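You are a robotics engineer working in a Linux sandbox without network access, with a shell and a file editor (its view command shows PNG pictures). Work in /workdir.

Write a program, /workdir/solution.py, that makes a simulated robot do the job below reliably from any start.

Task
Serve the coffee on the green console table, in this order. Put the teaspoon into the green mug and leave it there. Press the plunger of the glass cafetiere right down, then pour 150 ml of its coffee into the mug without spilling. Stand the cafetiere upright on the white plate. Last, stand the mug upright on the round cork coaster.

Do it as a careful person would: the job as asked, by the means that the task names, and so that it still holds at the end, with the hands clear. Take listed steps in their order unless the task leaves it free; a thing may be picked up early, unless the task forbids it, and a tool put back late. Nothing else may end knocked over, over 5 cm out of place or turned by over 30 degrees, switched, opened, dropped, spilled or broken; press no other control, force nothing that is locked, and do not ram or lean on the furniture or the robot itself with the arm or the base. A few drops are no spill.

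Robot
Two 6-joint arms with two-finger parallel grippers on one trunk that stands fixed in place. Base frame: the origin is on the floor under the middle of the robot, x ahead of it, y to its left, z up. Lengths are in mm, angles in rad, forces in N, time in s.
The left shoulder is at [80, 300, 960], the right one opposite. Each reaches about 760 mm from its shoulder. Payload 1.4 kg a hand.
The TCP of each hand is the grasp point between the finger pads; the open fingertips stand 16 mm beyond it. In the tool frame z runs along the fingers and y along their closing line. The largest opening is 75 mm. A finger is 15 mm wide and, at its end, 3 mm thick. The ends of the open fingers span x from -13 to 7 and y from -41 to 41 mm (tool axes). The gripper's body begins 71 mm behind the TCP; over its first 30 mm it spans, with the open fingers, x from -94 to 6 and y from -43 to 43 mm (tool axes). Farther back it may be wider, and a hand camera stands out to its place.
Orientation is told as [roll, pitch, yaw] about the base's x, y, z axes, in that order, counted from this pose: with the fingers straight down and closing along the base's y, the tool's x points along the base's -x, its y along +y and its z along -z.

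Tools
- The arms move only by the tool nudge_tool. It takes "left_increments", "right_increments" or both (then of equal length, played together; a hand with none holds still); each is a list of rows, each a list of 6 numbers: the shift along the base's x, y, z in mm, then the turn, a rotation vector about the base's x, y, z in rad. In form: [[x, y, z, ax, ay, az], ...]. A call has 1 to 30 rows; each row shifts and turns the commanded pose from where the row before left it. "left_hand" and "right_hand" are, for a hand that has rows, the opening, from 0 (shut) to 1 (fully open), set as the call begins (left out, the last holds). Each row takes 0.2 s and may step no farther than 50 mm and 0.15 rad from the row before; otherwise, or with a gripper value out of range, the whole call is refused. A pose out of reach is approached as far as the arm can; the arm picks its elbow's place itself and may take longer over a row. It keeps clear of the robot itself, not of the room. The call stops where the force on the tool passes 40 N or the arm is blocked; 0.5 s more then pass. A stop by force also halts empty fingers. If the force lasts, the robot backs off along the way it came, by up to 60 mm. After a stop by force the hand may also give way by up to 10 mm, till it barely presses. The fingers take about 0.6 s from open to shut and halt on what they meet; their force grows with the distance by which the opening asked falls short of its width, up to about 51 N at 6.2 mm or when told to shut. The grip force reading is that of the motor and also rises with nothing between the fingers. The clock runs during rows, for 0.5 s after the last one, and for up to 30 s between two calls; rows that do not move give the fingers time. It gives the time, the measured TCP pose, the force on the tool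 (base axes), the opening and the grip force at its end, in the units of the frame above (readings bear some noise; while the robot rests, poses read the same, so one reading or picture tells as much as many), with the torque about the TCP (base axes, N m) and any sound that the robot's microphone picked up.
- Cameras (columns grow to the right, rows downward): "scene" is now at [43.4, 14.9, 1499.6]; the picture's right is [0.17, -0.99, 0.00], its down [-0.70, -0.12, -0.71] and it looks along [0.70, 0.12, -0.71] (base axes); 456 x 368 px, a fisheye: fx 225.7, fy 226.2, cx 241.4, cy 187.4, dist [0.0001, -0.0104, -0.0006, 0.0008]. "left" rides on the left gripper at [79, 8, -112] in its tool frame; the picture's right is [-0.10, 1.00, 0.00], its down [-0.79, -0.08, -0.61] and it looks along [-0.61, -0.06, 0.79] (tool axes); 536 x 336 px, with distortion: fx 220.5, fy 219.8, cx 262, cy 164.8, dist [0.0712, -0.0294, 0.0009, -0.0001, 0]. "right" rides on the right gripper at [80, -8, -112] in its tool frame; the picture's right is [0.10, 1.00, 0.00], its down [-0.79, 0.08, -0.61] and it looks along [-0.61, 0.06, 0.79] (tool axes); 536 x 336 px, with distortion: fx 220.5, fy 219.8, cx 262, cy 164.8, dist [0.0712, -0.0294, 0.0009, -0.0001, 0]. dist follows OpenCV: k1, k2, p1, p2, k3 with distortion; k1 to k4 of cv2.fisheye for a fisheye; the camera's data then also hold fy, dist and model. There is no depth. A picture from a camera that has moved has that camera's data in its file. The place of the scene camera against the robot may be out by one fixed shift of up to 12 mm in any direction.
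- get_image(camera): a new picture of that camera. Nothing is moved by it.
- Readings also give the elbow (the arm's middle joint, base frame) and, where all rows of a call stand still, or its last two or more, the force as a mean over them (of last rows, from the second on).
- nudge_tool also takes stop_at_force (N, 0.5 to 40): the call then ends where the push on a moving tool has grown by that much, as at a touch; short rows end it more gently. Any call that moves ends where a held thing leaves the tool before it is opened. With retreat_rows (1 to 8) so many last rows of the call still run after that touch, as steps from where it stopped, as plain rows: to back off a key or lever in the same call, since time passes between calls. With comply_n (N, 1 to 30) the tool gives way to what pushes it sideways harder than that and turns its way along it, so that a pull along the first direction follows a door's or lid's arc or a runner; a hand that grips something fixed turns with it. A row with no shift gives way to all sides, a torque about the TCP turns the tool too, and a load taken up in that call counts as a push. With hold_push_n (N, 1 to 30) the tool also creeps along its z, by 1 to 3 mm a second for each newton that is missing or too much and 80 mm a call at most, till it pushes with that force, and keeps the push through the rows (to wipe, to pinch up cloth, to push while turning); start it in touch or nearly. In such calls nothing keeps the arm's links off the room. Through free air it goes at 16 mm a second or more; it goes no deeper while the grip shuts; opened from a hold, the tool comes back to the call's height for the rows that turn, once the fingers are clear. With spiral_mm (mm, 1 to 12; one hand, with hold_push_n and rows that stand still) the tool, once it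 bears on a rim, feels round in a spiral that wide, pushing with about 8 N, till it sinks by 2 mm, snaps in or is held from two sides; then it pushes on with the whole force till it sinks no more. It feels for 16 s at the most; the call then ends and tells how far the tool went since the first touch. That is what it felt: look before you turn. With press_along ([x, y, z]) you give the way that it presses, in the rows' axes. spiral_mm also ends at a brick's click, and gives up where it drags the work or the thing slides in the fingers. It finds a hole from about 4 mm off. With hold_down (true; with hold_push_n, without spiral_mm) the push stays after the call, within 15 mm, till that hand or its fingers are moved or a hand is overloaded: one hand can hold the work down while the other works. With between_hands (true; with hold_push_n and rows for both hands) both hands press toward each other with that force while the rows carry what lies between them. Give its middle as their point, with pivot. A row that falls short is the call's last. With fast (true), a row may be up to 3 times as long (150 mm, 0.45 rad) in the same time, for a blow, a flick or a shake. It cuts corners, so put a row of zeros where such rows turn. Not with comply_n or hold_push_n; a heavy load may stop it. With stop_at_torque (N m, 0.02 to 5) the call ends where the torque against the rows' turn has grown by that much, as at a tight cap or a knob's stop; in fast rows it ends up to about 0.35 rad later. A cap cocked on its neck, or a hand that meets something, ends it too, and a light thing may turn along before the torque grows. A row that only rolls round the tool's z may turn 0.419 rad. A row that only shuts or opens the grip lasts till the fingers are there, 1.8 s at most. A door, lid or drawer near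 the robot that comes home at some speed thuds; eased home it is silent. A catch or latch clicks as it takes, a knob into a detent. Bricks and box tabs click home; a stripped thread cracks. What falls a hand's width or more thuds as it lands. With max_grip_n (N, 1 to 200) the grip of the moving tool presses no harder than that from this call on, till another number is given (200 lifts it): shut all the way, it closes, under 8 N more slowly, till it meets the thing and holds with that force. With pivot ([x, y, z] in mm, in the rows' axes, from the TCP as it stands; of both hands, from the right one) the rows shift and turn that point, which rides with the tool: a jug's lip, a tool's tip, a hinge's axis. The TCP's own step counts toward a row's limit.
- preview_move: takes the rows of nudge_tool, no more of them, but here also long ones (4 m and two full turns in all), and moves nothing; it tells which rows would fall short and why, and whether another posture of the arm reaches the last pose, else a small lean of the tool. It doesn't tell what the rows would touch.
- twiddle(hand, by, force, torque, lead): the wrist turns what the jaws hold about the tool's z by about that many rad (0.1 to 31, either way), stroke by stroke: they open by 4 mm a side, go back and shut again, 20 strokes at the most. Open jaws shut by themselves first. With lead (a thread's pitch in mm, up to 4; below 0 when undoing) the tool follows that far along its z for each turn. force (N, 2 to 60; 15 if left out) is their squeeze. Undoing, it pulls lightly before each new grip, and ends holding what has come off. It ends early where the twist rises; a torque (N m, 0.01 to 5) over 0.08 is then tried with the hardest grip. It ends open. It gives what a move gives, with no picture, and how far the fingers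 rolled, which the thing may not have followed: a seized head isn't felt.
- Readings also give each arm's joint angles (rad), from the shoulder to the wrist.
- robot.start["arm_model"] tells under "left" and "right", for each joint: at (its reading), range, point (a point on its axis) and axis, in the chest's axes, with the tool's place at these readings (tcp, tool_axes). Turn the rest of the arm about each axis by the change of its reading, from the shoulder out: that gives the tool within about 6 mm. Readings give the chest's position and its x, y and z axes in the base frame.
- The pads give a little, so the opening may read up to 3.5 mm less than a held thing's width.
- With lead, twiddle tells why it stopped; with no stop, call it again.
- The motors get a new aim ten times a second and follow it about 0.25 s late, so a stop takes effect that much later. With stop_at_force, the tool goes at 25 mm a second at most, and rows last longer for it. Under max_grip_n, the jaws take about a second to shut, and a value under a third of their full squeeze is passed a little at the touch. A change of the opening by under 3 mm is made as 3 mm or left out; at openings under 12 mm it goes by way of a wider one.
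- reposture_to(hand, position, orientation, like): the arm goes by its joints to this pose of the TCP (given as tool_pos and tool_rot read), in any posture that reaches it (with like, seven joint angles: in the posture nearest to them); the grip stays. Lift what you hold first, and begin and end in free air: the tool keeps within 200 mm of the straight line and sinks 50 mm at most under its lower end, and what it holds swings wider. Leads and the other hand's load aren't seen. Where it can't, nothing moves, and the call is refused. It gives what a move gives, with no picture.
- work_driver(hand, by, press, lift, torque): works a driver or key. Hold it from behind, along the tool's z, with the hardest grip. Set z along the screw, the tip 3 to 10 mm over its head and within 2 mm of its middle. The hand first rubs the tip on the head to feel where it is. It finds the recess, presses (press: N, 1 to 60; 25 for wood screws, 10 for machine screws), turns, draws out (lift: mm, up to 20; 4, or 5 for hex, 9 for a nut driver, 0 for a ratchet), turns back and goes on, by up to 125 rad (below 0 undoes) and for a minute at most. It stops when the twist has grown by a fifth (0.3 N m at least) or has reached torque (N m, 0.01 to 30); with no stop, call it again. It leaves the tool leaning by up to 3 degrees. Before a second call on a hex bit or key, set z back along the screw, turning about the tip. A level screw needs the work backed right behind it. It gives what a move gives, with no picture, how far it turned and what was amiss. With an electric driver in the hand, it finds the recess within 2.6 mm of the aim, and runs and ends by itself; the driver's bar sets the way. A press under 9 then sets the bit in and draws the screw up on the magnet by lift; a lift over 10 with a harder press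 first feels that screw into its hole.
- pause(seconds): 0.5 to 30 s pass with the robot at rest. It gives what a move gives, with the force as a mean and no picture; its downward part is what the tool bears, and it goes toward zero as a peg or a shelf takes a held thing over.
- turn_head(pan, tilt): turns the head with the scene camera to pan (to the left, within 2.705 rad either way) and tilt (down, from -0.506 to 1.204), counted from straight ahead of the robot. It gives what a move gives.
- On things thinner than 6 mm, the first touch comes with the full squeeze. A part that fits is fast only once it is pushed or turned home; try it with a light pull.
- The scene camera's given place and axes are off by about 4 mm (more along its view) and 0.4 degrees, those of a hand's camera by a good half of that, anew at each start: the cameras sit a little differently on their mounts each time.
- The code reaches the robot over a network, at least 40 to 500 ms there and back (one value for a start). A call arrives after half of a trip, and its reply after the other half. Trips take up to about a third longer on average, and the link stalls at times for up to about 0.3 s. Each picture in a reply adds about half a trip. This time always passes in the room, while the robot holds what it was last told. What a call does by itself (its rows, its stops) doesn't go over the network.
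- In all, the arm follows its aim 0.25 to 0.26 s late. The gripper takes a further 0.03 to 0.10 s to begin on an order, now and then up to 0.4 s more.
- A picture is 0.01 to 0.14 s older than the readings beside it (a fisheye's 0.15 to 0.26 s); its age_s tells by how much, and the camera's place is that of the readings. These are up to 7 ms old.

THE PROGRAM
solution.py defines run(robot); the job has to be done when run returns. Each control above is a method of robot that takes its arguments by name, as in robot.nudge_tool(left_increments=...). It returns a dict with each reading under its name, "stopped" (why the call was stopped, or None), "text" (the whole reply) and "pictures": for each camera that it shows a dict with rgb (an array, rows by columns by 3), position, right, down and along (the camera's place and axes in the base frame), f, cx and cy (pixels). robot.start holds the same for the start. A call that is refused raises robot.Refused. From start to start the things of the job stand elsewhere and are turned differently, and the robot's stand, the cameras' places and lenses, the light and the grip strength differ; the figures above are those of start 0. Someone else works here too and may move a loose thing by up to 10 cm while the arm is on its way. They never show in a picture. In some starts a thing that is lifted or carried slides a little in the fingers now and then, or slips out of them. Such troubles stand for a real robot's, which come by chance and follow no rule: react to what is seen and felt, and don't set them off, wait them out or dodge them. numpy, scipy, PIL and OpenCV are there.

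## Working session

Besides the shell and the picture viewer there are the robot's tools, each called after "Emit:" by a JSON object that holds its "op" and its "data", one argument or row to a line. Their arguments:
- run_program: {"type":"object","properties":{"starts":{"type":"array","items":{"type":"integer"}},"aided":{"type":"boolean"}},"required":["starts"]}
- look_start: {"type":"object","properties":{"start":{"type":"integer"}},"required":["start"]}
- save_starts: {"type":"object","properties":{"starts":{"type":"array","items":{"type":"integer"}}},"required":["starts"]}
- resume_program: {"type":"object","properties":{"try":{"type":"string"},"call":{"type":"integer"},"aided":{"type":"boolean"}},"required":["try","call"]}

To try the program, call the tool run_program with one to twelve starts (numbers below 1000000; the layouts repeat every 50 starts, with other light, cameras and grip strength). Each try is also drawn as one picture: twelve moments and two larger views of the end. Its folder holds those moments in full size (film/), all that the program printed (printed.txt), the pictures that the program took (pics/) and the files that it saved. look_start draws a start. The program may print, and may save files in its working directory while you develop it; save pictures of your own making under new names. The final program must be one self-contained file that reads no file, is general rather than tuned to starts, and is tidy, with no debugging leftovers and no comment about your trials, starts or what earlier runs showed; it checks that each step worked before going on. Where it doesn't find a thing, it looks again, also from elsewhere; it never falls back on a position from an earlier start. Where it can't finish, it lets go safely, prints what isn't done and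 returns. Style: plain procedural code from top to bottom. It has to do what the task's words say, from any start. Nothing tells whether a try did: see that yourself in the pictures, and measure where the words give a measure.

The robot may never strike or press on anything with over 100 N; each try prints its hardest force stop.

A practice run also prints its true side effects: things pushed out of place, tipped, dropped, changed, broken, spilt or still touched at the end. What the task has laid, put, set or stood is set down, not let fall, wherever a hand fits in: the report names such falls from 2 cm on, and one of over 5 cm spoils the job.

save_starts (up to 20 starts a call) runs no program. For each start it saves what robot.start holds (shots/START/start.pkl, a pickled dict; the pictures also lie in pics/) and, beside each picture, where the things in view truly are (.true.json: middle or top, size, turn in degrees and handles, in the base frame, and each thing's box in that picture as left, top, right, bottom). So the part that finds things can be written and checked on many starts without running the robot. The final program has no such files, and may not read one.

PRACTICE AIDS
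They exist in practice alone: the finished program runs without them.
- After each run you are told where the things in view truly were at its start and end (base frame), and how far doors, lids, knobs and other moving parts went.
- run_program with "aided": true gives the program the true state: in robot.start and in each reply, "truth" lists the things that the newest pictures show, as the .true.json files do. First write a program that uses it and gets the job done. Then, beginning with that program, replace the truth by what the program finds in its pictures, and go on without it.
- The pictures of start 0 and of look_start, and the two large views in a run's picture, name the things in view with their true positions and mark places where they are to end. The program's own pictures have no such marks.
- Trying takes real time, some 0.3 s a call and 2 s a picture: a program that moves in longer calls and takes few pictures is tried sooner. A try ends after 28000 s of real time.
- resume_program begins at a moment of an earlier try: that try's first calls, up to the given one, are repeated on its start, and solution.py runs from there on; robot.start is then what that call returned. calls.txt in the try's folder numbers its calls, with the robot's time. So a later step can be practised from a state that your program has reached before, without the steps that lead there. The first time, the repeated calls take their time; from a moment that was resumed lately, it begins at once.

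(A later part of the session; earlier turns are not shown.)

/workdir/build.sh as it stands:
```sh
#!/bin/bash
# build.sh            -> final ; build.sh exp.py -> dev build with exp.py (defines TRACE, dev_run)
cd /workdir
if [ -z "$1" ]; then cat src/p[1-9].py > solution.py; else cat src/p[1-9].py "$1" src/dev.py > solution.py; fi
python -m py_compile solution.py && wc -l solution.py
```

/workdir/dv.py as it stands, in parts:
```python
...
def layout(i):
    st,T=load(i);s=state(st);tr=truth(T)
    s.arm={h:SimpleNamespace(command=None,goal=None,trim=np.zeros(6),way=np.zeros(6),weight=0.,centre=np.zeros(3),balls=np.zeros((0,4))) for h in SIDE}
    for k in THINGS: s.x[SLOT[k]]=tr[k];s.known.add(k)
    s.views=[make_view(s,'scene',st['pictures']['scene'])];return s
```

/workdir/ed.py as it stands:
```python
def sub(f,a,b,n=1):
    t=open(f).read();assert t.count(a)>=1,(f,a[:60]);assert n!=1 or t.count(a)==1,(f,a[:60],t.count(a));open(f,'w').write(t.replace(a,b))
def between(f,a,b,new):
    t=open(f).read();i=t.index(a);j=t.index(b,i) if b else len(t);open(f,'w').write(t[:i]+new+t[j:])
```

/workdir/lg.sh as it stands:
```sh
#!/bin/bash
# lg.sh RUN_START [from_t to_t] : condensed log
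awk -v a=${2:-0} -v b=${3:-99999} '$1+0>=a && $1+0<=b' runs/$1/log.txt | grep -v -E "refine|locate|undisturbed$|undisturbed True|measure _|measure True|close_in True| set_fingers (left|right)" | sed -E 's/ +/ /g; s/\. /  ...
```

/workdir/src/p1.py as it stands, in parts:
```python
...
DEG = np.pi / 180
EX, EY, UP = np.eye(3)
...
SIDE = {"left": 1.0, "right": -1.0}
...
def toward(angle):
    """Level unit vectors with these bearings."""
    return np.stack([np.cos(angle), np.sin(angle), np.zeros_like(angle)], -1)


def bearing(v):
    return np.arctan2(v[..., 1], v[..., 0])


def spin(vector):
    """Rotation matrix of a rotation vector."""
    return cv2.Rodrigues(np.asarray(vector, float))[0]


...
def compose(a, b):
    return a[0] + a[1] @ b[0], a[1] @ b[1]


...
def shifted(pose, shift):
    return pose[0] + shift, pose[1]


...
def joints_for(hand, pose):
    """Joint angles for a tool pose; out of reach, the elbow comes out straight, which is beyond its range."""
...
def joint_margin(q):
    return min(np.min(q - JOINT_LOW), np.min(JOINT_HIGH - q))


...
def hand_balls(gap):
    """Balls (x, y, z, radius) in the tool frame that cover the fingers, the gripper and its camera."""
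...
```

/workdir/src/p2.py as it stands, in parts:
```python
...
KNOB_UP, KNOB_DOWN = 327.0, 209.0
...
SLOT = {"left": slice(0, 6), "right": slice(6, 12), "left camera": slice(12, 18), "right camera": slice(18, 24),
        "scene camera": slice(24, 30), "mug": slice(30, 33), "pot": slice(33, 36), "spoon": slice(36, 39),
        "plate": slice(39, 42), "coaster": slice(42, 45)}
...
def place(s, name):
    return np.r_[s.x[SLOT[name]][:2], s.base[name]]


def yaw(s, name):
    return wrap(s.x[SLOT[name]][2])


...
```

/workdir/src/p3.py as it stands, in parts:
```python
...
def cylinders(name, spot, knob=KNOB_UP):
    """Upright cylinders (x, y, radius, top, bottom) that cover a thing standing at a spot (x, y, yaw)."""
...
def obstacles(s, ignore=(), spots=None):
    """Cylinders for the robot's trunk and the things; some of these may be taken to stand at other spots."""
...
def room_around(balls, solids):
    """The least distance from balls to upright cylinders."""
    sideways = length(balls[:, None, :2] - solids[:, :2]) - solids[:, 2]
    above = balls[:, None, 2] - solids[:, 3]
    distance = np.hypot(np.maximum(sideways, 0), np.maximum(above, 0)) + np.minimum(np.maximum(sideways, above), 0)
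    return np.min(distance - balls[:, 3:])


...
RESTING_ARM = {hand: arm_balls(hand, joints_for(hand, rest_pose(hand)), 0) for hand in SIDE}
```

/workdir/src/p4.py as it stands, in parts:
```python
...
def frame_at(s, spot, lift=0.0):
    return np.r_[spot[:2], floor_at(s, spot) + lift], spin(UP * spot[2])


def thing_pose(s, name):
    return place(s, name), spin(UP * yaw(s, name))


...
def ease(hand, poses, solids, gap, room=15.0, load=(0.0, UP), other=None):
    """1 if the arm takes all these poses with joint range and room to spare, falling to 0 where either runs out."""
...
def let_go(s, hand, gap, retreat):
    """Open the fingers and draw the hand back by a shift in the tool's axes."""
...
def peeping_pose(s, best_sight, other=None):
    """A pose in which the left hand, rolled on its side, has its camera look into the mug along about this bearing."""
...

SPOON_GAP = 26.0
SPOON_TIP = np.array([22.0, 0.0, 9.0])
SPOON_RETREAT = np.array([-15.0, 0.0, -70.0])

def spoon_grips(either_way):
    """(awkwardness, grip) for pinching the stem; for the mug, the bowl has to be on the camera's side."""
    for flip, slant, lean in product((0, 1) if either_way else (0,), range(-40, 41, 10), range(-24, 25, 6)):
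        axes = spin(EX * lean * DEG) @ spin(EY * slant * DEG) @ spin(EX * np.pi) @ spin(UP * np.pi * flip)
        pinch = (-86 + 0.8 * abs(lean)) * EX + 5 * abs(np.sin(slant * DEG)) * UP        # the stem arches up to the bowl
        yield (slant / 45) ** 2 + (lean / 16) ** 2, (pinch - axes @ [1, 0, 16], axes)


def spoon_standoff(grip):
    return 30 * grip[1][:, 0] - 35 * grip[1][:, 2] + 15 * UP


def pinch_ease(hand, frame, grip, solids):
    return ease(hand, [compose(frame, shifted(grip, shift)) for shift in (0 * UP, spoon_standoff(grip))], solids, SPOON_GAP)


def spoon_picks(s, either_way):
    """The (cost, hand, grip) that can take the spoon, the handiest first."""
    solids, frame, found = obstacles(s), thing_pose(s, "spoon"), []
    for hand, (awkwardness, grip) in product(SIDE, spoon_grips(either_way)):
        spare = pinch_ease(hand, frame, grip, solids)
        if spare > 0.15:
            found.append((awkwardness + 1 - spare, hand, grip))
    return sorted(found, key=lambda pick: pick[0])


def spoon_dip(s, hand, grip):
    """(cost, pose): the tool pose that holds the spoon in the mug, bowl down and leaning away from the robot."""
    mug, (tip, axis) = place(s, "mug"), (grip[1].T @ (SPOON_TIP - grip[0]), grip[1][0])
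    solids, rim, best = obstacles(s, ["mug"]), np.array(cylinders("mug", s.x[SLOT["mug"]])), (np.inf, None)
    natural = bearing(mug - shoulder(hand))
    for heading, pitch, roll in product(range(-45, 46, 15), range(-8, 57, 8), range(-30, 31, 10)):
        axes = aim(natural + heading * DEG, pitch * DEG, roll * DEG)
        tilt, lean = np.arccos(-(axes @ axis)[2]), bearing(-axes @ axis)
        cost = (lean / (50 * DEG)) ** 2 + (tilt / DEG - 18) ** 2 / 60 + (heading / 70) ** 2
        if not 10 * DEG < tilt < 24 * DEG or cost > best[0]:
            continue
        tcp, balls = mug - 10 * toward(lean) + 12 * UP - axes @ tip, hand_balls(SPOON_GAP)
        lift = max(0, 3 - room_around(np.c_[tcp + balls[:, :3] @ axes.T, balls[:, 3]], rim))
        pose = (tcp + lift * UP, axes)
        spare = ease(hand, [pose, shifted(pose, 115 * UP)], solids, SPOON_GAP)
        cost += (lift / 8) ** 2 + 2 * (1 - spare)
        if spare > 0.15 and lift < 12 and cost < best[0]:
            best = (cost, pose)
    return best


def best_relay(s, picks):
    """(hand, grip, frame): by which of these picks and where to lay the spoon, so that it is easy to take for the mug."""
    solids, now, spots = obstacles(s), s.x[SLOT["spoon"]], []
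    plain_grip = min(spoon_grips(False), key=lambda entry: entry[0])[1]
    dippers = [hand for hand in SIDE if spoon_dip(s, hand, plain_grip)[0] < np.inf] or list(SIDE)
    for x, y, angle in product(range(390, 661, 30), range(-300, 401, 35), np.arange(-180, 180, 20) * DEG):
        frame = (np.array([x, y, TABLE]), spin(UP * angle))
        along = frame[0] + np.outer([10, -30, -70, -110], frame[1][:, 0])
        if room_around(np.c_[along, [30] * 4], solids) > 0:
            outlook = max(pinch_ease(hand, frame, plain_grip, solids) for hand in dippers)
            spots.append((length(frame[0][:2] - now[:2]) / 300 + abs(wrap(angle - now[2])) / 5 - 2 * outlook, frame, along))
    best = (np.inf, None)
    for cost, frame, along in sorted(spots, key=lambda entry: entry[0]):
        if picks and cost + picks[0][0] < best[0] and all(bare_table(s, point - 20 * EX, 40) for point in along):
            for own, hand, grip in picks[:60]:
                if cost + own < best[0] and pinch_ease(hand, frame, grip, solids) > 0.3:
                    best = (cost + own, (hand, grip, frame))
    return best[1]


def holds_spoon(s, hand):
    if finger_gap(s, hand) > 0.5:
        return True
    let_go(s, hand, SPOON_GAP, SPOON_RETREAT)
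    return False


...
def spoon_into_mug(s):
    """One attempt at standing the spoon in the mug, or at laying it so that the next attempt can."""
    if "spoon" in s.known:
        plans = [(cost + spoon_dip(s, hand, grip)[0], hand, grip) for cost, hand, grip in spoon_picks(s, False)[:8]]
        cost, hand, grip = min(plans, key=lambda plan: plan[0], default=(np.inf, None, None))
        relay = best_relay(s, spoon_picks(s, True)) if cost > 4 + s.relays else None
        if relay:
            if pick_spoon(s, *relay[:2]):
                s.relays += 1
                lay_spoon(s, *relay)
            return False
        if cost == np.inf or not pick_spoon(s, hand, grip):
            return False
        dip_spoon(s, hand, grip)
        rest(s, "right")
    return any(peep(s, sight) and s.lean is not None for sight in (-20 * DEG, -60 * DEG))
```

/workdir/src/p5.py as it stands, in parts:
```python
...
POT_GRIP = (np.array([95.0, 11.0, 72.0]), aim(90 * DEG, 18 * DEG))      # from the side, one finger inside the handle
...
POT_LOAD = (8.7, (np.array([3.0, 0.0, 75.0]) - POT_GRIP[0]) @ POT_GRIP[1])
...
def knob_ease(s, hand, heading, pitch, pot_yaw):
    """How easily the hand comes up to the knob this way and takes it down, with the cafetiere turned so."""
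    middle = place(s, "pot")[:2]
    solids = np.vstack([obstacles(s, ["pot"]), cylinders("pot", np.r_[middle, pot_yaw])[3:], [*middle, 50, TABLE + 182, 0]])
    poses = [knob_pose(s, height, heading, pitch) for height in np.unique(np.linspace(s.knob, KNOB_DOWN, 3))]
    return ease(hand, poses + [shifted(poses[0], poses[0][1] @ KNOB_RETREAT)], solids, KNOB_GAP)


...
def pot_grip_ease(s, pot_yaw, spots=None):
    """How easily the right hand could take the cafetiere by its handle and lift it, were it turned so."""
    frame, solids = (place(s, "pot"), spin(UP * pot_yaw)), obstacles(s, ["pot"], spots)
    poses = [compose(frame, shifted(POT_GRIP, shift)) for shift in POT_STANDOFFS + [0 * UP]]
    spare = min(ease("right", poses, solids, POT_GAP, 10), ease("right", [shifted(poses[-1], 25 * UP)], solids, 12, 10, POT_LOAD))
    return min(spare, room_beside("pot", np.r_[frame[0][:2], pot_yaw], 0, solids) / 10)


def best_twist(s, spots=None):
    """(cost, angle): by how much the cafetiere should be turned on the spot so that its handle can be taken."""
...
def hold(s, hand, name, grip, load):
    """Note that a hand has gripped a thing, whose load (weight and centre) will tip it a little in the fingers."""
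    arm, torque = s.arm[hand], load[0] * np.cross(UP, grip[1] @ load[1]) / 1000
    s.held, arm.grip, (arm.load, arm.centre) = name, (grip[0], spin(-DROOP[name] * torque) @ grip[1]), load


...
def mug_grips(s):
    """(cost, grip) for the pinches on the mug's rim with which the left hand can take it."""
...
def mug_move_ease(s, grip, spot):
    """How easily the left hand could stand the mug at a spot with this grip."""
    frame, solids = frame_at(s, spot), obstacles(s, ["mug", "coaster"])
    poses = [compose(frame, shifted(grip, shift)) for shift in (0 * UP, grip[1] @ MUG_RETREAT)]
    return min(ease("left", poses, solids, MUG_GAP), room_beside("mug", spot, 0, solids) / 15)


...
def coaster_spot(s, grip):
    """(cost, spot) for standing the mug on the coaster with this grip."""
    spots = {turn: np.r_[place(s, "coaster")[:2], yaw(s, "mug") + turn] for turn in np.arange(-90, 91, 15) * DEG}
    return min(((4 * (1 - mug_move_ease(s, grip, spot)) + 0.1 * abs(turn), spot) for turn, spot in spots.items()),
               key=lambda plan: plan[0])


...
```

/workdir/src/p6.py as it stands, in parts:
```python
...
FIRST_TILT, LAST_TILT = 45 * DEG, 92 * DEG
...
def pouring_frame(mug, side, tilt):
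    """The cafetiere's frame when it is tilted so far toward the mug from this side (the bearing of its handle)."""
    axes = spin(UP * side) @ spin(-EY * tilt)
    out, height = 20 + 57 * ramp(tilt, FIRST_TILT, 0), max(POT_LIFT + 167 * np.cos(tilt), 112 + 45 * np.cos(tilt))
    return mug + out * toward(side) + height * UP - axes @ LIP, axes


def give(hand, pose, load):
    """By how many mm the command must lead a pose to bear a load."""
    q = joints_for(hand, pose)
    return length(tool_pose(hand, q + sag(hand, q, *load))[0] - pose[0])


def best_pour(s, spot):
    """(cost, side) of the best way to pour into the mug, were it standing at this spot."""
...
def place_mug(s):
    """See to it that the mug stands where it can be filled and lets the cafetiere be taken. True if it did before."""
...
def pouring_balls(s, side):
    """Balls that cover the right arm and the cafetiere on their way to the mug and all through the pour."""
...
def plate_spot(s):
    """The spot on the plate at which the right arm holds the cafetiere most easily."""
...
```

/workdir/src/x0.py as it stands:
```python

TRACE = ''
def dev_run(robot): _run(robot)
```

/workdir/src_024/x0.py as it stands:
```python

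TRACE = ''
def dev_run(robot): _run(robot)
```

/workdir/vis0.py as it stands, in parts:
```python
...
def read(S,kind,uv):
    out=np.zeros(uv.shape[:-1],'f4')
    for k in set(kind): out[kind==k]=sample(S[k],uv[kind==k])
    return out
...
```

```bash
cd /workdir && python - <<'E'
from ed import *
between('src/p4.py','SPOON_RETREAT = ','def spoon_standoff(','''

def spoon_grip(flip, slant, cant):
    """A pinch on the stem; unflipped, the bowl is on the side of the hand's camera."""
    axes = spin(EX * cant) @ spin(EY * slant) @ spin(EX * np.pi) @ spin(UP * np.pi * flip)
    pinch = (-86 + 0.8 * abs(cant) / DEG) * EX + 5 * abs(np.sin(slant)) * UP        # the stem arches up to the bowl
    return pinch - axes @ [1, 0, 16], axes


''')
between('src/p4.py','def spoon_picks(','def best_relay(','''def spoon_picks(s):
    """The (cost, hand, grip) that can take the spoon, the handiest first."""
    solids, frame, found = obstacles(s), thing_pose(s, "spoon"), []
    for hand, flip, slant, cant in product(SIDE, (0, 1), range(-40, 41, 10), range(-24, 25, 6)):
        grip = spoon_grip(flip, slant * DEG, cant * DEG)
        spare = pinch_ease(hand, frame, grip, solids)
        if spare > 0.15:
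            found.append(((slant / 45) ** 2 + (cant / 16) ** 2 + 1 - spare, hand, grip))
    return sorted(found, key=lambda pick: pick[0])


def spoon_dip(s, hand, grip):
    """(cost, pose): the tool pose that stands the spoon in the mug, leaning away from the robot or to its left."""
    mug, balls, best = place(s, "mug"), hand_balls(SPOON_GAP), (np.inf, None)
    solids, rim = obstacles(s, ["mug"]), np.array(cylinders("mug", s.x[SLOT["mug"]]))
    for lean, tilt, twirl in product(range(-60, 121, 15), (18, 11), range(0, 360, 15)):
        axes = spin(UP * lean * DEG) @ spin(EY * (90 + tilt) * DEG) @ spin(EX * twirl * DEG)
        tcp, tool = compose((mug - 10 * toward(lean * DEG) + 12 * UP - axes @ SPOON_TIP, axes), grip)
        cost = ((lean - 15) / 70) ** 2 + (18 - tilt) / 14
        if cost > best[0] or joint_margin(joints_for(hand, (tcp, tool))) < 0:
            continue
        lift = max(0, 3 - room_around(np.c_[tcp + balls[:, :3] @ tool.T, balls[:, 3]], rim))
        pose, cost = (tcp + lift * UP, tool), cost + (lift / 8) ** 2
        if lift < 14 and cost < best[0]:
            spare = ease(hand, [pose, shifted(pose, DIP_DEPTH * UP)], solids, SPOON_GAP)
            if spare > 0.15 and cost + 2 * (1 - spare) < best[0]:
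                best = (cost + 2 * (1 - spare), pose)
    return best


def best_pick(s, picks):
    """(cost, hand, grip) of the pick after which the spoon goes into the mug most easily."""
    best = (np.inf, None, None)
    for cost, hand, grip in picks:
        if cost < best[0]:
            best = min(best, (cost + spoon_dip(s, hand, grip)[0], hand, grip), key=lambda plan: plan[0])
    return best


''')
sub('src/p4.py','SPOON_GAP = 26.0\n','SPOON_GAP, DIP_DEPTH = 26.0, 112.0\n')
sub('src/p4.py','shifted(pose, 115 * UP)','shifted(pose, DIP_DEPTH * UP)')
sub('src/p4.py','    plain_grip = min(spoon_grips(False), key=lambda entry: entry[0])[1]\n','    plain_grip = spoon_grip(0, 0.0, 0.0)\n')
sub('src/p4.py','''        plans = [(cost + spoon_dip(s, hand, grip)[0], hand, grip) for cost, hand, grip in spoon_picks(s, False)[:8]]
        cost, hand, grip = min(plans, key=lambda plan: plan[0], default=(np.inf, None, None))
        relay = best_relay(s, spoon_picks(s, True)) if cost > 4 + s.relays else None
''','''        picks = spoon_picks(s)
        cost, hand, grip = best_pick(s, picks)
        relay = best_relay(s, picks) if cost > 3.7 + 1.5 * s.relays else None
''')
sub('src/p4.py','''    let_go(s, hand, SPOON_GAP, SPOON_RETREAT)
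    return False''','''    let_go(s, hand, SPOON_GAP, -40 * UP)
    return False''')
sub('src/p4.py','let_go(s, hand, SPOON_GAP, SPOON_RETREAT)','let_go(s, hand, SPOON_GAP, 15 * pose[1][2] - 70 * UP)')
E
cat > t2.py <<'E'
exec(open('dv.py').read())
import sys
def balls_now(s,h): return RESTING_ARM[h]
for i in eval(sys.argv[1]):
    s=layout(i);t0=time.time();o='%2d'%i
    for k in range(4):
        picks=spoon_picks(s);cost,hand,grip=best_pick(s,picks)
        r=best_relay(s,picks) if cost>3.7+1.5*k else None
        if not r: break
        fr=r[2];s.x[SLOT['spoon']]=np.r_[fr[0][:2],bearing(fr[1][:,0])];o+=' relay'
    lean=bearing(-spoon_dip(s,hand,grip)[1][1]@grip[1][0]);o+=' sp %s%.1f L%.0f'%(hand[0],cost,lean/DEG)
    s.known.discard('spoon');s.lean=lean-yaw(s,'mug')
    plans = [(knob_ease(s, hand, heading, pitch, yaw(s, "pot")) - 0.2 * abs(heading - headings.mean()), hand, heading, pitch)
             for hand, pitch, headings in knob_ways(s) for heading in headings]
    k=max(plans);s.knob=KNOB_DOWN
    o+=' knob %.1f%s | stay %.1f+%.1f'%(k[0],k[1][0],best_pour(s,s.x[SLOT['mug']])[0],best_twist(s)[0])
    def move_mug(s,grip,spot):
        global o
        o+=' MOVE %d,%d,%d e%.1f'%(*((spot-s.x[SLOT['mug']])/[1,1,DEG]).round(),mug_move_ease(s,grip,spot));s.x[SLOT['mug']]=spot
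    for k in range(3):
        if place_mug(s): break
    else: o+=' STUCK'
    b=best_pour(s,s.x[SLOT['mug']]);t=best_twist(s)
    if b[1] is not None:
        o+=' pour %.1f lag %.0f tw %.1f %.0f'%(b[0],give('right',compose(pouring_frame(place(s,'mug'),b[1],FIRST_TILT),POT_GRIP),POT_LOAD),t[0],t[1]/DEG)
        s.x[35]+=t[1];hold(s,'right','pot',POT_GRIP,POT_LOAD);ob=pouring_balls(s,b[1]);pp=peeping_pose(s,-20*DEG,ob)
        o+=' grip %.1f peep %.1f'%(pot_grip_ease(s,yaw(s,'pot')),ease('left',[pp],obstacles(s),0,30,other=ob))
    sp=plate_spot(s);o+=' plate lag %.0f'%(give('right',compose(frame_at(s,sp,30),POT_GRIP),POT_LOAD))
    s.x[SLOT['pot']]=sp;s.held=None
    pl=[(c+coaster_spot(s,g)[0],c) for c,g in mug_grips(s)]
    print(o,'C %.1f/%.1f'%min(pl,default=(99,99)),'%.0fs'%(time.time()-t0),flush=True)
E
export OMP_NUM_THREADS=1 OPENBLAS_NUM_THREADS=1; python t2.py "range(0,50,2)" > v/a.txt 2>&1 & python t2.py "range(1,50,2)" > v/b.txt 2>&1; wait; sort -n v/a.txt v/b.txt
```

```text
 0 sp l0.2 L15 knob 1.0r | stay inf+0.0 MOVE -100,-70,30 e1.0 pour 0.1 lag 57 tw 0.0 0 grip 1.0 peep 1.0 plate lag 42 C 0.0/0.0 3s
 1 sp l1.8 L75 knob 1.0r | stay 0.0+0.8 pour 0.0 lag 58 tw 0.8 -71 grip 1.0 peep 0.6 plate lag 42 C 0.2/0.2 3s
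 2 relay sp r1.2 L0 knob 1.0r | stay inf+1.3 MOVE -72,-39,90 e1.0 pour 0.5 lag 57 tw 1.3 193 grip 1.0 peep 1.0 plate lag 47 C 0.2/0.2 7s
 3 sp l0.3 L15 knob 1.0r | stay inf+0.8 MOVE -134,-30,-30 e1.0 pour 0.9 lag 58 tw 0.8 -74 grip 1.0 peep 1.0 plate lag 50 C 0.2/0.2 2s
 4 sp l0.7 L15 knob 1.0r | stay inf+0.9 MOVE -75,-18,90 e1.0 pour 0.5 lag 56 tw 0.9 -85 grip 1.0 peep 1.0 plate lag 54 C 0.0/0.0 2s
 5 sp l2.8 L15 knob 1.0r | stay inf+1.0 MOVE -132,-52,0 e1.0 pour 0.1 lag 57 tw 1.0 -102 grip 1.0 peep 1.0 plate lag 47 C 0.0/0.0 4s
 6 sp l0.9 L15 knob 1.0r | stay 1.0+0.7 pour 1.0 lag 52 tw 0.7 -43 grip 1.0 peep 1.0 plate lag 44 C 0.0/0.0 2s
 7 sp l0.9 L15 knob 1.0r | stay inf+0.8 MOVE -112,-2,30 e1.0 pour 0.5 lag 61 tw 0.8 -75 grip 1.0 peep 1.0 plate lag 46 C 0.2/0.2 3s
 8 sp l0.1 L15 knob 1.0r | stay inf+1.3 MOVE -153,-83,30 e1.0 pour 0.0 lag 57 tw 1.3 172 grip 1.0 peep 1.0 plate lag 42 C 0.0/0.0 3s
 9 sp l0.2 L15 knob 1.0r | stay inf+0.0 MOVE -114,-105,90 e1.0 pour 0.0 lag 57 tw 0.0 0 grip 1.0 peep 1.0 plate lag 44 C 0.0/0.0 2s
10 sp l2.8 L15 knob 1.0r | stay 0.9+0.8 pour 0.9 lag 63 tw 0.8 73 grip 1.0 peep 1.0 plate lag 35 C 0.0/0.0 3s
11 sp r3.0 L15 knob 1.0r | stay 4.0+0.0 MOVE -89,-10,30 e1.0 pour 0.0 lag 57 tw 0.0 0 grip 1.0 peep 1.0 plate lag 42 C 0.0/0.0 6s
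12 sp r0.4 L15 knob 1.0r | stay 0.7+0.9 pour 0.7 lag 53 tw 0.9 -86 grip 1.0 peep 1.0 plate lag 44 C 0.0/0.0 1s
13 relay sp l1.0 L45 knob 1.0r | stay inf+0.0 MOVE -63,-102,-30 e1.0 pour 0.1 lag 58 tw 0.0 0 grip 1.0 peep 0.7 plate lag 42 C 0.2/0.2 9s
14 sp l1.5 L60 knob 1.0r | stay 3.0+0.9 MOVE -38,-24,0 e1.0 pour 0.1 lag 58 tw 0.9 88 grip 1.0 peep 0.6 plate lag 49 C 0.2/0.2 5s
15 sp l0.6 L30 knob 1.0l | stay 0.8+0.8 pour 0.8 lag 53 tw 0.8 54 grip 1.0 peep 1.0 plate lag 40 C 0.0/0.0 2s
16 sp l0.7 L30 knob 1.0r | stay inf+0.9 MOVE -119,-36,-60 e1.0 pour 1.1 lag 57 tw 0.9 -79 grip 1.0 peep 1.0 plate lag 48 C 0.0/0.0 3s
17 sp l0.7 L15 knob 1.0r | stay inf+0.8 MOVE -136,22,0 e1.0 pour 0.1 lag 57 tw 0.8 70 grip 1.0 peep 1.0 plate lag 49 C 0.0/0.0 3s
18 sp l0.7 L15 knob 1.0r | stay 0.1+1.1 pour 0.1 lag 58 tw 1.1 -127 grip 1.0 peep 1.0 plate lag 40 C 0.0/0.0 1s
19 sp r3.4 L15 knob 1.0r | stay 3.1+0.7 MOVE -99,-9,-30 e1.0 pour 0.3 lag 57 tw 0.7 -46 grip 1.0 peep 1.0 plate lag 47 C 0.0/0.0 5s
20 sp l0.6 L45 knob 1.0r | stay inf+1.2 MOVE -128,-17,0 e1.0 pour 0.1 lag 57 tw 1.2 167 grip 1.0 peep 1.0 plate lag 49 C 0.0/0.0 4s
21 sp l0.8 L15 knob 1.0r | stay inf+1.9 MOVE -78,-26,90 e1.0 pour 0.1 lag 57 tw 1.9 -90 grip 1.0 peep 1.0 plate lag 48 C 0.0/0.0 3s
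22 sp l0.8 L45 knob 1.0r | stay inf+0.9 MOVE -135,-23,0 e1.0 pour 0.0 lag 57 tw 0.9 -96 grip 1.0 peep 1.0 plate lag 43 C 0.0/0.0 6s
23 sp l0.9 L15 knob 1.0r | stay inf+0.0 MOVE -151,-52,0 e1.0 pour 0.5 lag 56 tw 0.0 0 grip 1.0 peep 1.0 plate lag 48 C 0.0/0.0 3s
24 sp l2.8 L0 knob 1.0r | stay inf+0.9 MOVE -143,-15,90 e1.0 pour 0.0 lag 57 tw 0.9 -90 grip 1.0 peep 1.0 plate lag 47 C 0.2/0.2 4s
25 sp l2.4 L0 knob 1.0r | stay inf+0.0 MOVE -142,-21,0 e1.0 pour 0.1 lag 58 tw 0.0 0 grip 1.0 peep 1.0 plate lag 52 C 0.0/0.0 4s
26 sp l2.8 L105 knob 1.0r | stay 4.0+0.8 MOVE -130,-21,0 e1.0 pour 0.0 lag 57 tw 0.8 -60 grip 1.0 peep 1.0 plate lag 43 C 0.0/0.0 5s
27 sp l0.1 L15 knob 1.0r | stay inf+0.0 MOVE -83,-16,60 e1.0 pour 0.0 lag 57 tw 0.0 0 grip 1.0 peep 1.0 plate lag 38 C 0.0/0.0 2s
28 sp l0.1 L15 knob 1.0r | stay 0.8+0.8 pour 0.8 lag 50 tw 0.8 -72 grip 1.0 peep 1.0 plate lag 44 C 0.0/0.0 1s
29 sp l0.2 L15 knob 1.0r | stay inf+0.0 MOVE -99,-15,-30 e1.0 pour 1.1 lag 56 tw 0.0 0 grip 1.0 peep 1.0 plate lag 48 C 0.2/0.2 1s
30 sp l0.2 L15 knob 1.0r | stay inf+1.0 MOVE -131,-41,0 e1.0 pour 0.0 lag 57 tw 1.0 -102 grip 1.0 peep 1.0 plate lag 48 C 0.0/0.0 3s
31 sp l0.4 L45 knob 1.0r | stay inf+0.8 MOVE -129,-31,-30 e1.0 pour 0.0 lag 57 tw 0.8 73 grip 1.0 peep 1.0 plate lag 48 C 0.2/0.2 2s
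32 sp l1.1 L60 knob 1.0r | stay inf+1.3 MOVE -116,6,60 e1.0 pour 0.0 lag 57 tw 1.3 171 grip 1.0 peep 1.0 plate lag 49 C 0.2/0.2 5s
33 sp l2.7 L75 knob 1.0r | stay 3.7+0.0 MOVE -65,23,-60 e1.0 pour 0.0 lag 57 tw 0.0 0 grip 1.0 peep 1.0 plate lag 44 C 0.0/0.0 6s
34 sp l0.9 L45 knob 1.0r | stay inf+1.0 MOVE -93,-103,-30 e1.0 pour 0.1 lag 58 tw 1.0 -107 grip 1.0 peep 1.0 plate lag 48 C 0.0/0.0 2s
35 sp l0.3 L15 knob 1.0r | stay inf+0.9 MOVE -73,-51,60 e1.0 pour 0.9 lag 61 tw 0.9 -83 grip 1.0 peep 1.0 plate lag 41 C 0.0/0.0 3s
36 sp l0.2 L15 knob 1.0r | stay inf+1.2 MOVE -91,15,90 e1.0 pour 1.0 lag 61 tw 1.2 153 grip 1.0 peep 1.0 plate lag 42 C 0.0/0.0 2s
37 sp l0.1 L15 knob 1.0r | stay 3.6+0.0 MOVE -74,10,0 e1.0 pour 0.5 lag 56 tw 0.0 0 grip 1.0 peep 1.0 plate lag 41 C 0.0/0.0 2s
38 sp l0.8 L45 knob 1.0r | stay inf+0.9 MOVE -74,6,60 e1.0 pour 0.7 lag 56 tw 0.9 -86 grip 1.0 peep 1.0 plate lag 47 C 0.2/0.2 3s
39 sp l0.2 L15 knob 1.0r | stay 4.2+1.0 MOVE -92,0,0 e1.0 pour 0.1 lag 57 tw 1.0 -118 grip 1.0 peep 1.0 plate lag 41 C 0.0/0.0 4s
40 sp l0.3 L15 knob 1.0l | stay inf+0.7 MOVE -74,-84,30 e1.0 pour 0.9 lag 52 tw 0.7 41 grip 1.0 peep 1.0 plate lag 52 C 0.2/0.2 2s
41 relay sp l1.0 L45 knob 1.0r | stay inf+1.2 MOVE -131,-34,0 e1.0 pour 0.0 lag 57 tw 1.2 163 grip 1.0 peep 1.0 plate lag 42 C 0.0/0.0 13s
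42 sp l0.1 L15 knob 1.0r | stay inf+0.9 MOVE -122,-28,-30 e1.0 pour 1.7 lag 57 tw 0.9 86 grip 1.0 peep 1.0 plate lag 40 C 0.0/0.0 6s
43 relay sp l2.8 L105 knob 1.0r | stay 3.3+0.7 MOVE -36,-83,0 e1.0 pour 0.0 lag 57 tw 0.7 34 grip 1.0 peep 1.0 plate lag 47 C 0.4/0.4 4s
44 relay sp l1.2 L45 knob 1.0r | stay inf+0.0 MOVE -209,-53,90 e1.0 pour 0.5 lag 53 tw 0.0 0 grip 1.0 peep 1.0 plate lag 46 C 0.0/0.0 6s
45 sp l0.6 L15 knob 0.9r | stay inf+0.8 MOVE -149,-45,0 e1.0 pour 0.0 lag 57 tw 0.8 56 grip 1.0 peep 1.0 plate lag 51 C 0.2/0.2 3s
46 sp l0.9 L15 knob 1.0r | stay inf+1.1 MOVE -154,-57,-30 e1.0 pour 2.3 lag 62 tw 1.1 143 grip 1.0 peep 1.0 plate lag 42 C 0.0/0.0 7s
47 sp l0.2 L15 knob 1.0l | stay inf+0.8 MOVE -87,-45,0 e1.0 pour 0.1 lag 57 tw 0.8 56 grip 1.0 peep 1.0 plate lag 40 C 0.0/0.0 2s
48 sp l0.4 L15 knob 1.0r | stay 0.9+0.9 pour 0.9 lag 63 tw 0.9 -94 grip 1.0 peep 1.0 plate lag 42 C 0.2/0.2 2s
49 sp l0.3 L15 knob 1.0r | stay inf+1.1 MOVE -146,3,0 e1.0 pour 0.2 lag 57 tw 1.1 144 grip 1.0 peep 1.0 plate lag 40 C 0.0/0.0 3s
```

```bash
cd /workdir && ./build.sh src/x0.py
```

```text
1732 solution.py
```

Emit:
{"op": "run_program", "data": {
  "starts": [14,40,43,0]
}}

```text
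start 14: the program ran to its end; ended at 379 s after 163 calls; force stops 0; side effects: none; picture: runs/029_start14/film.png
truly, at the start (base frame, mm): teaspoon middle [480.0, 30.0, 919.0], turned -90.0 degrees; green mug middle [595.0, 57.0, 962.0], turned 154.0 degrees; cafetiere plunger middle [670.0, -102.0, 1115.0], slid to 0.2 (shut 0.0, open 118.0); cafetiere middle [643.0, -98.0, 996.0], turned 172.0 degrees; side plate middle [549.0, -342.0, 922.0], turned -177.0 degrees; coaster middle [603.0, 272.0, 915.0], turned -27.0 degrees; middle console drawer middle [597.0, -190.0, 808.0], slid to 0.0 (shut 0.0, open 270.0); left console drawer middle [597.0, 126.0, 808.0], slid to 0.0 (shut 0.0, open 270.0); right console drawer middle [597.0, -507.0, 808.0], slid to 0.0 (shut 0.0, open 270.0)
truly, at the end (base frame, mm): teaspoon middle [550.0, 13.0, 977.0], turned -123.0 degrees; green mug middle [525.0, 11.0, 962.0], turned 157.0 degrees; cafetiere plunger middle [557.0, -350.0, 1004.0], slid to 118.0 (shut 0.0, open 118.0); cafetiere middle [577.0, -369.0, 1002.0], turned -43.0 degrees; side plate middle [549.0, -342.0, 922.0], turned -177.0 degrees; coaster middle [603.0, 272.0, 915.0], turned -27.0 degrees; cafetiere lid middle [557.0, -350.0, 1100.0], turned -42.0 degrees; right console drawer middle [597.0, -507.0, 808.0], slid to 0.0 (shut 0.0, open 270.0)
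truly, parts that move: cafetiere plunger slides from 0 (shut) to 118 (open) mm: 0.2 at the start, 0.2 to 118 on the way, 118 at the end; middle console drawer slides from 0 (shut) to 270 (open) mm: 0 at the start, 0 to 0 on the way, 0 at the end; left console drawer slides from 0 (shut) to 270 (open) mm: 0 at the start, 0 to 0 on the way, 0 at the end; right console drawer slides from 0 (shut) to 270 (open) mm: 0 at the start, 0 to 0 on the way, 0 at the end; blender dial turns from 0 (shut) to 90 (open) degrees: 0 at the start, 0 to 0 on the way, 0 at the end; blender rotor turns from 0 (shut) to 360 (open) degrees: -0 at the start, -0 to -0 on the way, -0 at the end
Not done: the 150 ml are not poured; the cafetiere is not on the plate; the mug is not on the coaster.

start 40: the program ran to its end; ended at 331 s after 213 calls; force stops 0; side effects: none; picture: runs/029_start40/film.png
truly, at the start (base frame, mm): teaspoon middle [456.0, 200.0, 919.0], turned -96.0 degrees; green mug middle [570.0, 220.0, 962.0], turned 0.0 degrees; cafetiere plunger middle [620.0, 98.0, 1115.0], slid to 0.2 (shut 0.0, open 118.0); cafetiere middle [598.0, 81.0, 996.0], turned -141.0 degrees; side plate middle [510.0, -150.0, 922.0], turned -180.0 degrees; coaster middle [627.0, 350.0, 915.0], turned -16.0 degrees; coaster middle [528.0, -357.0, 790.0], turned -180.0 degrees; left console drawer middle [547.0, 276.0, 808.0], slid to 0.0 (shut 0.0, open 270.0); right console drawer middle [547.0, -357.0, 808.0], slid to 0.0 (shut 0.0, open 270.0); fork middle [598.0, 277.0, 798.0], turned -180.0 degrees; middle console drawer middle [547.0, -40.0, 808.0], slid to 0.0 (shut 0.0, open 270.0); blender dial middle [641.0, -468.0, 986.0], turned to 0.0 degrees (shut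 0.0, open 90.0); colander middle [590.0, 295.0, 604.0], turned -145.0 degrees; mixing bowl middle [590.0, 295.0, 578.0], turned -180.0 degrees; cafetiere lid middle [620.0, 98.0, 1094.0], turned -141.0 degrees; black saucepan middle [632.0, -327.0, 564.0], turned -20.0 degrees
truly, at the end (base frame, mm): teaspoon middle [641.0, 339.0, 985.0], turned 177.0 degrees; green mug middle [644.0, 335.0, 968.0], turned -5.0 degrees; cafetiere plunger middle [523.0, -155.0, 1004.0], slid to 118.0 (shut 0.0, open 118.0); cafetiere middle [547.0, -170.0, 1002.0], turned -32.0 degrees; side plate middle [510.0, -150.0, 922.0], turned 180.0 degrees; coaster middle [628.0, 350.0, 915.0], turned -16.0 degrees; cafetiere lid middle [523.0, -155.0, 1100.0], turned -31.0 degrees; blender dial middle [641.0, -468.0, 986.0], turned to 0.0 degrees (shut 0.0, open 90.0); right console drawer middle [547.0, -357.0, 808.0], slid to 0.0 (shut 0.0, open 270.0); left console drawer middle [547.0, 276.0, 808.0], slid to 0.0 (shut 0.0, open 270.0); grey cookbook middle [730.0, -340.0, 1054.0], turned -180.0 degrees; blender jug middle [710.0, -474.0, 1195.0], turned -168.0 degrees; blender rotor middle [738.0, -468.0, 1099.0], turned to -0.0 degrees (shut 0.0, open 360.0); black cookbook middle [732.0, -300.0, 1058.0], turned -180.0 degrees; blender middle [738.0, -468.0, 1000.0], turned -90.0 degrees; red cookbook middle [734.0, -260.0, 1051.0], turned -180.0 degrees
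truly, parts that move: cafetiere plunger slides from 0 (shut) to 118 (open) mm: 0.2 at the start, 0.2 to 118 on the way, 118 at the end; left console drawer slides from 0 (shut) to 270 (open) mm: 0 at the start, 0 to 0 on the way, 0 at the end; right console drawer slides from 0 (shut) to 270 (open) mm: 0 at the start, 0 to 0 on the way, 0 at the end; middle console drawer slides from 0 (shut) to 270 (open) mm: 0 at the start, 0 to 0 on the way, 0 at the end; blender dial turns from 0 (shut) to 90 (open) degrees: 0 at the start, 0 to 0 on the way, 0 at the end; blender rotor turns from 0 (shut) to 360 (open) degrees: -0 at the start, -0 to -0 on the way, -0 at the end

start 43: the program ran to its end; ended at 152 s after 75 calls; force stops 1, the hardest at 40 N; side effects: none; picture: runs/029_start43/film.png
truly, at the start (base frame, mm): teaspoon middle [599.0, 56.0, 919.0], turned 13.0 degrees; green mug middle [539.0, 183.0, 962.0], turned 81.0 degrees; cafetiere plunger middle [531.0, -96.0, 1115.0], slid to 0.2 (shut 0.0, open 118.0); cafetiere middle [512.0, -116.0, 996.0], turned -134.0 degrees; side plate middle [528.0, -365.0, 922.0], turned -92.0 degrees; coaster middle [706.0, 266.0, 915.0], turned 167.0 degrees; middle console drawer middle [597.0, -190.0, 808.0], slid to 0.0 (shut 0.0, open 270.0); left console drawer middle [597.0, 126.0, 808.0], slid to 0.0 (shut 0.0, open 270.0); right console drawer middle [597.0, -507.0, 808.0], slid to 0.0 (shut 0.0, open 270.0); cafetiere lid middle [531.0, -96.0, 1094.0], turned -134.0 degrees
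truly, at the end (base frame, mm): teaspoon middle [604.0, 265.0, 919.0], turned 126.0 degrees; green mug middle [521.0, 340.0, 962.0], turned 10.0 degrees; cafetiere plunger middle [531.0, -96.0, 1115.0], slid to 0.2 (shut 0.0, open 118.0); cafetiere middle [512.0, -116.0, 996.0], turned -134.0 degrees; side plate middle [528.0, -365.0, 922.0], turned -92.0 degrees; coaster middle [706.0, 266.0, 915.0], turned 167.0 degrees; cafetiere lid middle [531.0, -96.0, 1094.0], turned -134.0 degrees; right console drawer middle [597.0, -507.0, 808.0], slid to 0.0 (shut 0.0, open 270.0)
truly, parts that move: cafetiere plunger slides from 0 (shut) to 118 (open) mm: 0.2 at the start, 0.2 to 0.2 on the way, 0.2 at the end; middle console drawer slides from 0 (shut) to 270 (open) mm: 0 at the start, 0 to 0 on the way, 0 at the end; left console drawer slides from 0 (shut) to 270 (open) mm: 0 at the start, 0 to 0 on the way, 0 at the end; right console drawer slides from 0 (shut) to 270 (open) mm: 0 at the start, 0 to 0 on the way, 0 at the end
Not done: the teaspoon is not in the mug; the plunger is not pressed down; the 150 ml are not poured; the cafetiere is not on the plate; the mug is not on the coaster.

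start 0: the program ran to its end; ended at 447 s after 256 calls; force stops 0; side effects: spilled 76 ml or g; green mug is still touched; something was spilt; picture: runs/029_start0/film.png
truly, at the start (base frame, mm): teaspoon middle [416.0, 47.0, 919.0], turned 84.0 degrees; green mug middle [620.0, 174.0, 962.0], turned -12.0 degrees; cafetiere plunger middle [584.0, -28.0, 1115.0], slid to 0.2 (shut 0.0, open 118.0); cafetiere middle [586.0, -56.0, 996.0], turned -86.0 degrees; side plate middle [484.0, -310.0, 922.0], turned -84.0 degrees; coaster middle [450.0, 291.0, 915.0], turned -129.0 degrees; right console drawer middle [547.0, -457.0, 808.0], slid to 0.0 (shut 0.0, open 270.0); left console drawer middle [547.0, 176.0, 808.0], slid to 0.0 (shut 0.0, open 270.0); middle console drawer middle [547.0, -140.0, 808.0], slid to 0.0 (shut 0.0, open 270.0); blender dial middle [641.0, -568.0, 986.0], turned to 0.0 degrees (shut 0.0, open 90.0); colander middle [590.0, 195.0, 604.0], turned -145.0 degrees; mixing bowl middle [590.0, 195.0, 578.0], turned -180.0 degrees
truly, at the end (base frame, mm): teaspoon middle [271.0, 440.0, 1055.0], turned -59.0 degrees; green mug middle [326.0, 432.0, 1044.0], turned 6.0 degrees; cafetiere plunger middle [479.0, -324.0, 1006.0], slid to 118.0 (shut 0.0, open 118.0); cafetiere middle [498.0, -344.0, 1004.0], turned -45.0 degrees; side plate middle [484.0, -310.0, 922.0], turned -84.0 degrees; coaster middle [450.0, 291.0, 915.0], turned -129.0 degrees; cafetiere lid middle [482.0, -321.0, 1102.0], turned -45.0 degrees; right console drawer middle [547.0, -457.0, 808.0], slid to 0.0 (shut 0.0, open 270.0); blender dial middle [641.0, -568.0, 986.0], turned to 0.0 degrees (shut 0.0, open 90.0); grey cookbook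 middle [730.0, -440.0, 1054.0], turned -180.0 degrees; black cookbook middle [732.0, -400.0, 1058.0], turned -180.0 degrees; red cookbook middle [734.0, -360.0, 1051.0], turned -180.0 degrees; white cookbook middle [737.0, -326.0, 1041.0], turned -180.0 degrees; cream cookbook middle [738.0, -299.0, 1039.0], turned -180.0 degrees; left console drawer middle [547.0, 176.0, 808.0], slid to 0.0 (shut 0.0, open 270.0)
truly, parts that move: cafetiere plunger slides from 0 (shut) to 118 (open) mm: 0.2 at the start, 0.2 to 118 on the way, 118 at the end; right console drawer slides from 0 (shut) to 270 (open) mm: 0 at the start, 0 to 0 on the way, 0 at the end; left console drawer slides from 0 (shut) to 270 (open) mm: 0 at the start, 0 to 0 on the way, 0 at the end; middle console drawer slides from 0 (shut) to 270 (open) mm: 0 at the start, 0 to 0 on the way, 0 at the end; blender dial turns from 0 (shut) to 90 (open) degrees: 0 at the start, 0 to 0 on the way, 0 at the end; blender rotor turns from 0 (shut) to 360 (open) degrees: -0 at the start, -0 to -0 on the way, -0 at the end
Not done: the mug is not on the coaster.
```

```bash
cd /workdir && ls runs | tail -5 && W=160 ./lg.sh 029_start14 0 400 | grep -v -E "pic [0-9]+|SNAP|  [lr] [0-9]+ <" | awk '$1>190' | head -90
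```

```text
028_start5
029_start0
029_start14
029_start40
029_start43
 204.1 -> set_fingers 11.50
 204.1 -> take_pot True
 204.1 peep -0.35 _
 204.1 travel left <[531 28 1234] h-61 p12 r-90> 0
 210.8 part mug [-0.1 0 0.1] 0.43
 210.8 LEAN None
 210.8 ML 0 tilt 1.1
 210.8 -> peep True
 218.3 fill_mug -1.83
 218.3 pour_on -1.83 0.79
 218.3 part mug [-0.4 0.3 -0.2] 0.33
 218.3 ML 0 tilt 44.5
 218.3 part knob [-2.3 1.6 -2.6] 0.67
 220.2 part mug [-0.3 0.3 -0.1] 0.29
 220.2 part mug [-0.3 0.3 -0.1] 0.30
 220.2 -> pour_on 0.81
 225.4 part mug [-0.4 0.3 -0.1] 0.34
 225.4 ML 0 tilt 44.5
 225.4 part knob [-3 3.4 -2.8] 0.68
 228.1 pour_on -1.83 0.80
 228.1 part mug [-0.2 0.4 -0.2] 0.30
 228.1 part mug [-0.2 0.3 -0.2] 0.30
 228.1 -> pour_on 0.80
 233.4 part mug [-0.3 0.3 -0.2] 0.27
 233.4 -> fill_mug 0.79
 233.4 stand_pot_on_plate [523.1 -117 -1.8] _
 240.0 has_moved plate
 240.0 -> has_moved False
 240.0 set_down right <[95 11 72] h90 p18 r0> [561.1 -344.8 -0.9]
 244.4 let_go right 41.00 [17.9 -0 -94.1]
 247.6 -> set_fingers 41.20
 249.7 -> pour_coffee False
 249.7 travel left <[310 410 1100] h-25 p38 r0> gap=0
 256.2 travel right <[310 -410 1100] h25 p38 r-0> gap=0
 260.4 AT coaster [615.2 272.9 2.1] mug [555.2 2 155.4] plate [561.1 -345 -4.9] pot [571.4 -352.1 -42.9] knob 209.0 lean -99 ml 0
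 260.4 pour_coffee
 260.4 place_mug
 260.4 -> place_mug False
 260.4 -> pour_coffee False
 260.4 AT coaster [615.6 272.9 2.1] mug [555.2 2.2 155.5] plate [561.3 -345.1 -5] pot [571.5 -352 -42.9] knob 209.0 lean -99 ml 0
 260.4 pour_coffee
 260.4 place_mug
 260.4 -> place_mug False
 260.4 -> pour_coffee False
 260.4 AT coaster [615.6 272.7 2.1] mug [555.3 2.3 155.5] plate [561.5 -345.1 -5.1] pot [571.6 -351.9 -42.9] knob 209.0 lean -99 ml 0
 260.4 pour_coffee
 260.4 place_mug
 260.4 -> place_mug False
 260.4 -> pour_coffee False
 260.4 AT coaster [615.6 272.8 2.1] mug [555.5 2.4 155.2] plate [561.6 -345.1 -5.3] pot [571.7 -351.9 -42.9] knob 209.0 lean -99 ml 0
 260.4 pour_coffee
 260.4 place_mug
 260.4 -> place_mug False
 260.4 -> pour_coffee False
 260.4 AT coaster [615.7 272.8 2.1] mug [555.5 2.3 154.8] plate [561.7 -345.3 -5.4] pot [571.8 -352 -42.9] knob 209.0 lean -99 ml 0
 260.4 pour_coffee
 260.4 place_mug
 260.4 -> place_mug False
 260.4 -> pour_coffee False
 260.4 AT coaster [615.8 272.9 2.2] mug [555.6 2.2 154.6] plate [561.8 -345.4 -5.5] pot [571.9 -352.1 -43] knob 209.0 lean -99 ml 0
 260.4 pour_coffee
 260.4 place_mug
 260.4 -> place_mug False
 260.4 -> pour_coffee False
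 260.4 AT coaster [615.7 273 2.2] mug [555.8 2 154.5] plate [561.8 -345.6 -5.7] pot [571.8 -352.3 -43.1] knob 209.0 lean -99 ml 0
 260.4 pour_coffee
 260.4 place_mug
 260.4 -> place_mug False
 260.4 -> pour_coffee False
 260.4 AT coaster [615.7 273 2.2] mug [555.9 1.9 154.5] plate [561.7 -345.6 -5.8] pot [571.8 -352.4 -43.1] knob 209.0 lean -99 ml 0
 260.4 pour_coffee
 260.4 place_mug
 260.4 -> place_mug False
 260.4 -> pour_coffee False
 260.4 AT coaster [615.8 273.2 2.2] mug [555.8 1.9 154.4] plate [561.6 -345.7 -6] pot [571.8 -352.5 -43.1] knob 209.0 lean -99 ml 0
 260.4 pour_coffee
 260.4 place_mug
 260.4 -> place_mug False
 260.4 -> pour_coffee False
 260.4 AT coaster [615.9 273.2 2.2] mug [555.9 1.9 154.5] plate [561.6 -345.7 -6.1] pot [571.8 -352.5 -43.2] knob 209.0 lean -99 ml 0
 260.4 pour_coffee
 260.4 place_mug
 260.4 -> place_mug False
 260.4 -> pour_coffee False
 260.4 AT coaster [616 273.2 2.3] mug [556 2 154.5] plate [561.6 -345.7 -6.3] pot [571.7 -352.6 -43.1] knob 209.0 lean -99 ml 0
 260.4 pour_coffee
 260.4 place_mug
 260.4 -> place_mug False
 260.4 -> pour_coffee False
 260.4 AT coaster [616 273.2 2.3] mug [556 2 154.5] plate [561.6 -345.7 -6.3] pot [571.7 -352.6 -43.1] knob 209.0 lean -99 ml 0
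```

```bash
cd /workdir && export OMP_NUM_THREADS=1 OPENBLAS_NUM_THREADS=1; grep -E "AT|LEAN|pic [0-9]+ left" runs/029_start14/log.txt | awk '$1<235' | cut -c1-170 | sed -E 's/ +/ /g' | grep -B1 -E "LEAN|AT" | grep -v "^--" | head -40;  grep -E "pic [0-9]+ left" runs/029_start14/log.txt | awk '$1>205 && $1<235' | tr '\n' ' '
```

```text
 12.2 pic 3 left
 12.2 AT coaster [615.6 273.3 2. ] mug [626.9 48.1 154.8] plate [ 562.4 -345.6 -4.2] pot [ 686.3 -101.9 173.8] spoon [494. -17.9 -87.9] knob 327.0 lean None ml 0
 63.1 pic 11 left
 63.1 LEAN 57
 70.3 pic 13 left
 70.3 AT coaster [614.5 273.1 2. ] mug [625.2 50.2 155.2] plate [ 561.1 -344.6 -4.3] pot [ 684.2 -100.9 174.3] knob 327.0 lean -99 ml 0
 101.9 pic 20 left
 101.9 AT coaster [614.3 273. 2. ] mug [624.9 49.4 155. ] plate [ 560.7 -344.8 -4.5] pot [ 682.8 -101.8 174.8] knob 209.0 lean -99 ml 0
 146.4 pic 26 left
 146.4 AT coaster [614.9 273.1 2.1] mug [555.2 2.2 155.7] plate [ 561.1 -344.9 -4.6] pot [ 683.6 -102. 174.4] knob 209.0 lean -99 ml 0
 182.8 pic 32 left
 182.8 AT coaster [615. 273.1 2.1] mug [554.9 1.9 155.3] plate [ 560.7 -345.1 -4.7] pot [ 686.6 -115. -110.4] knob 209.0 lean -99 ml 0
 210.8 pic 40 left
 210.8 LEAN None
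 210.8     pic 40 left  218.3       pic 41 left  220.2       pic 42 left  220.2       pic 43 left  225.4     pic 44 left  228.1       pic 45 left  228.1       pic 46 left  233.4     pic 47 left 
```

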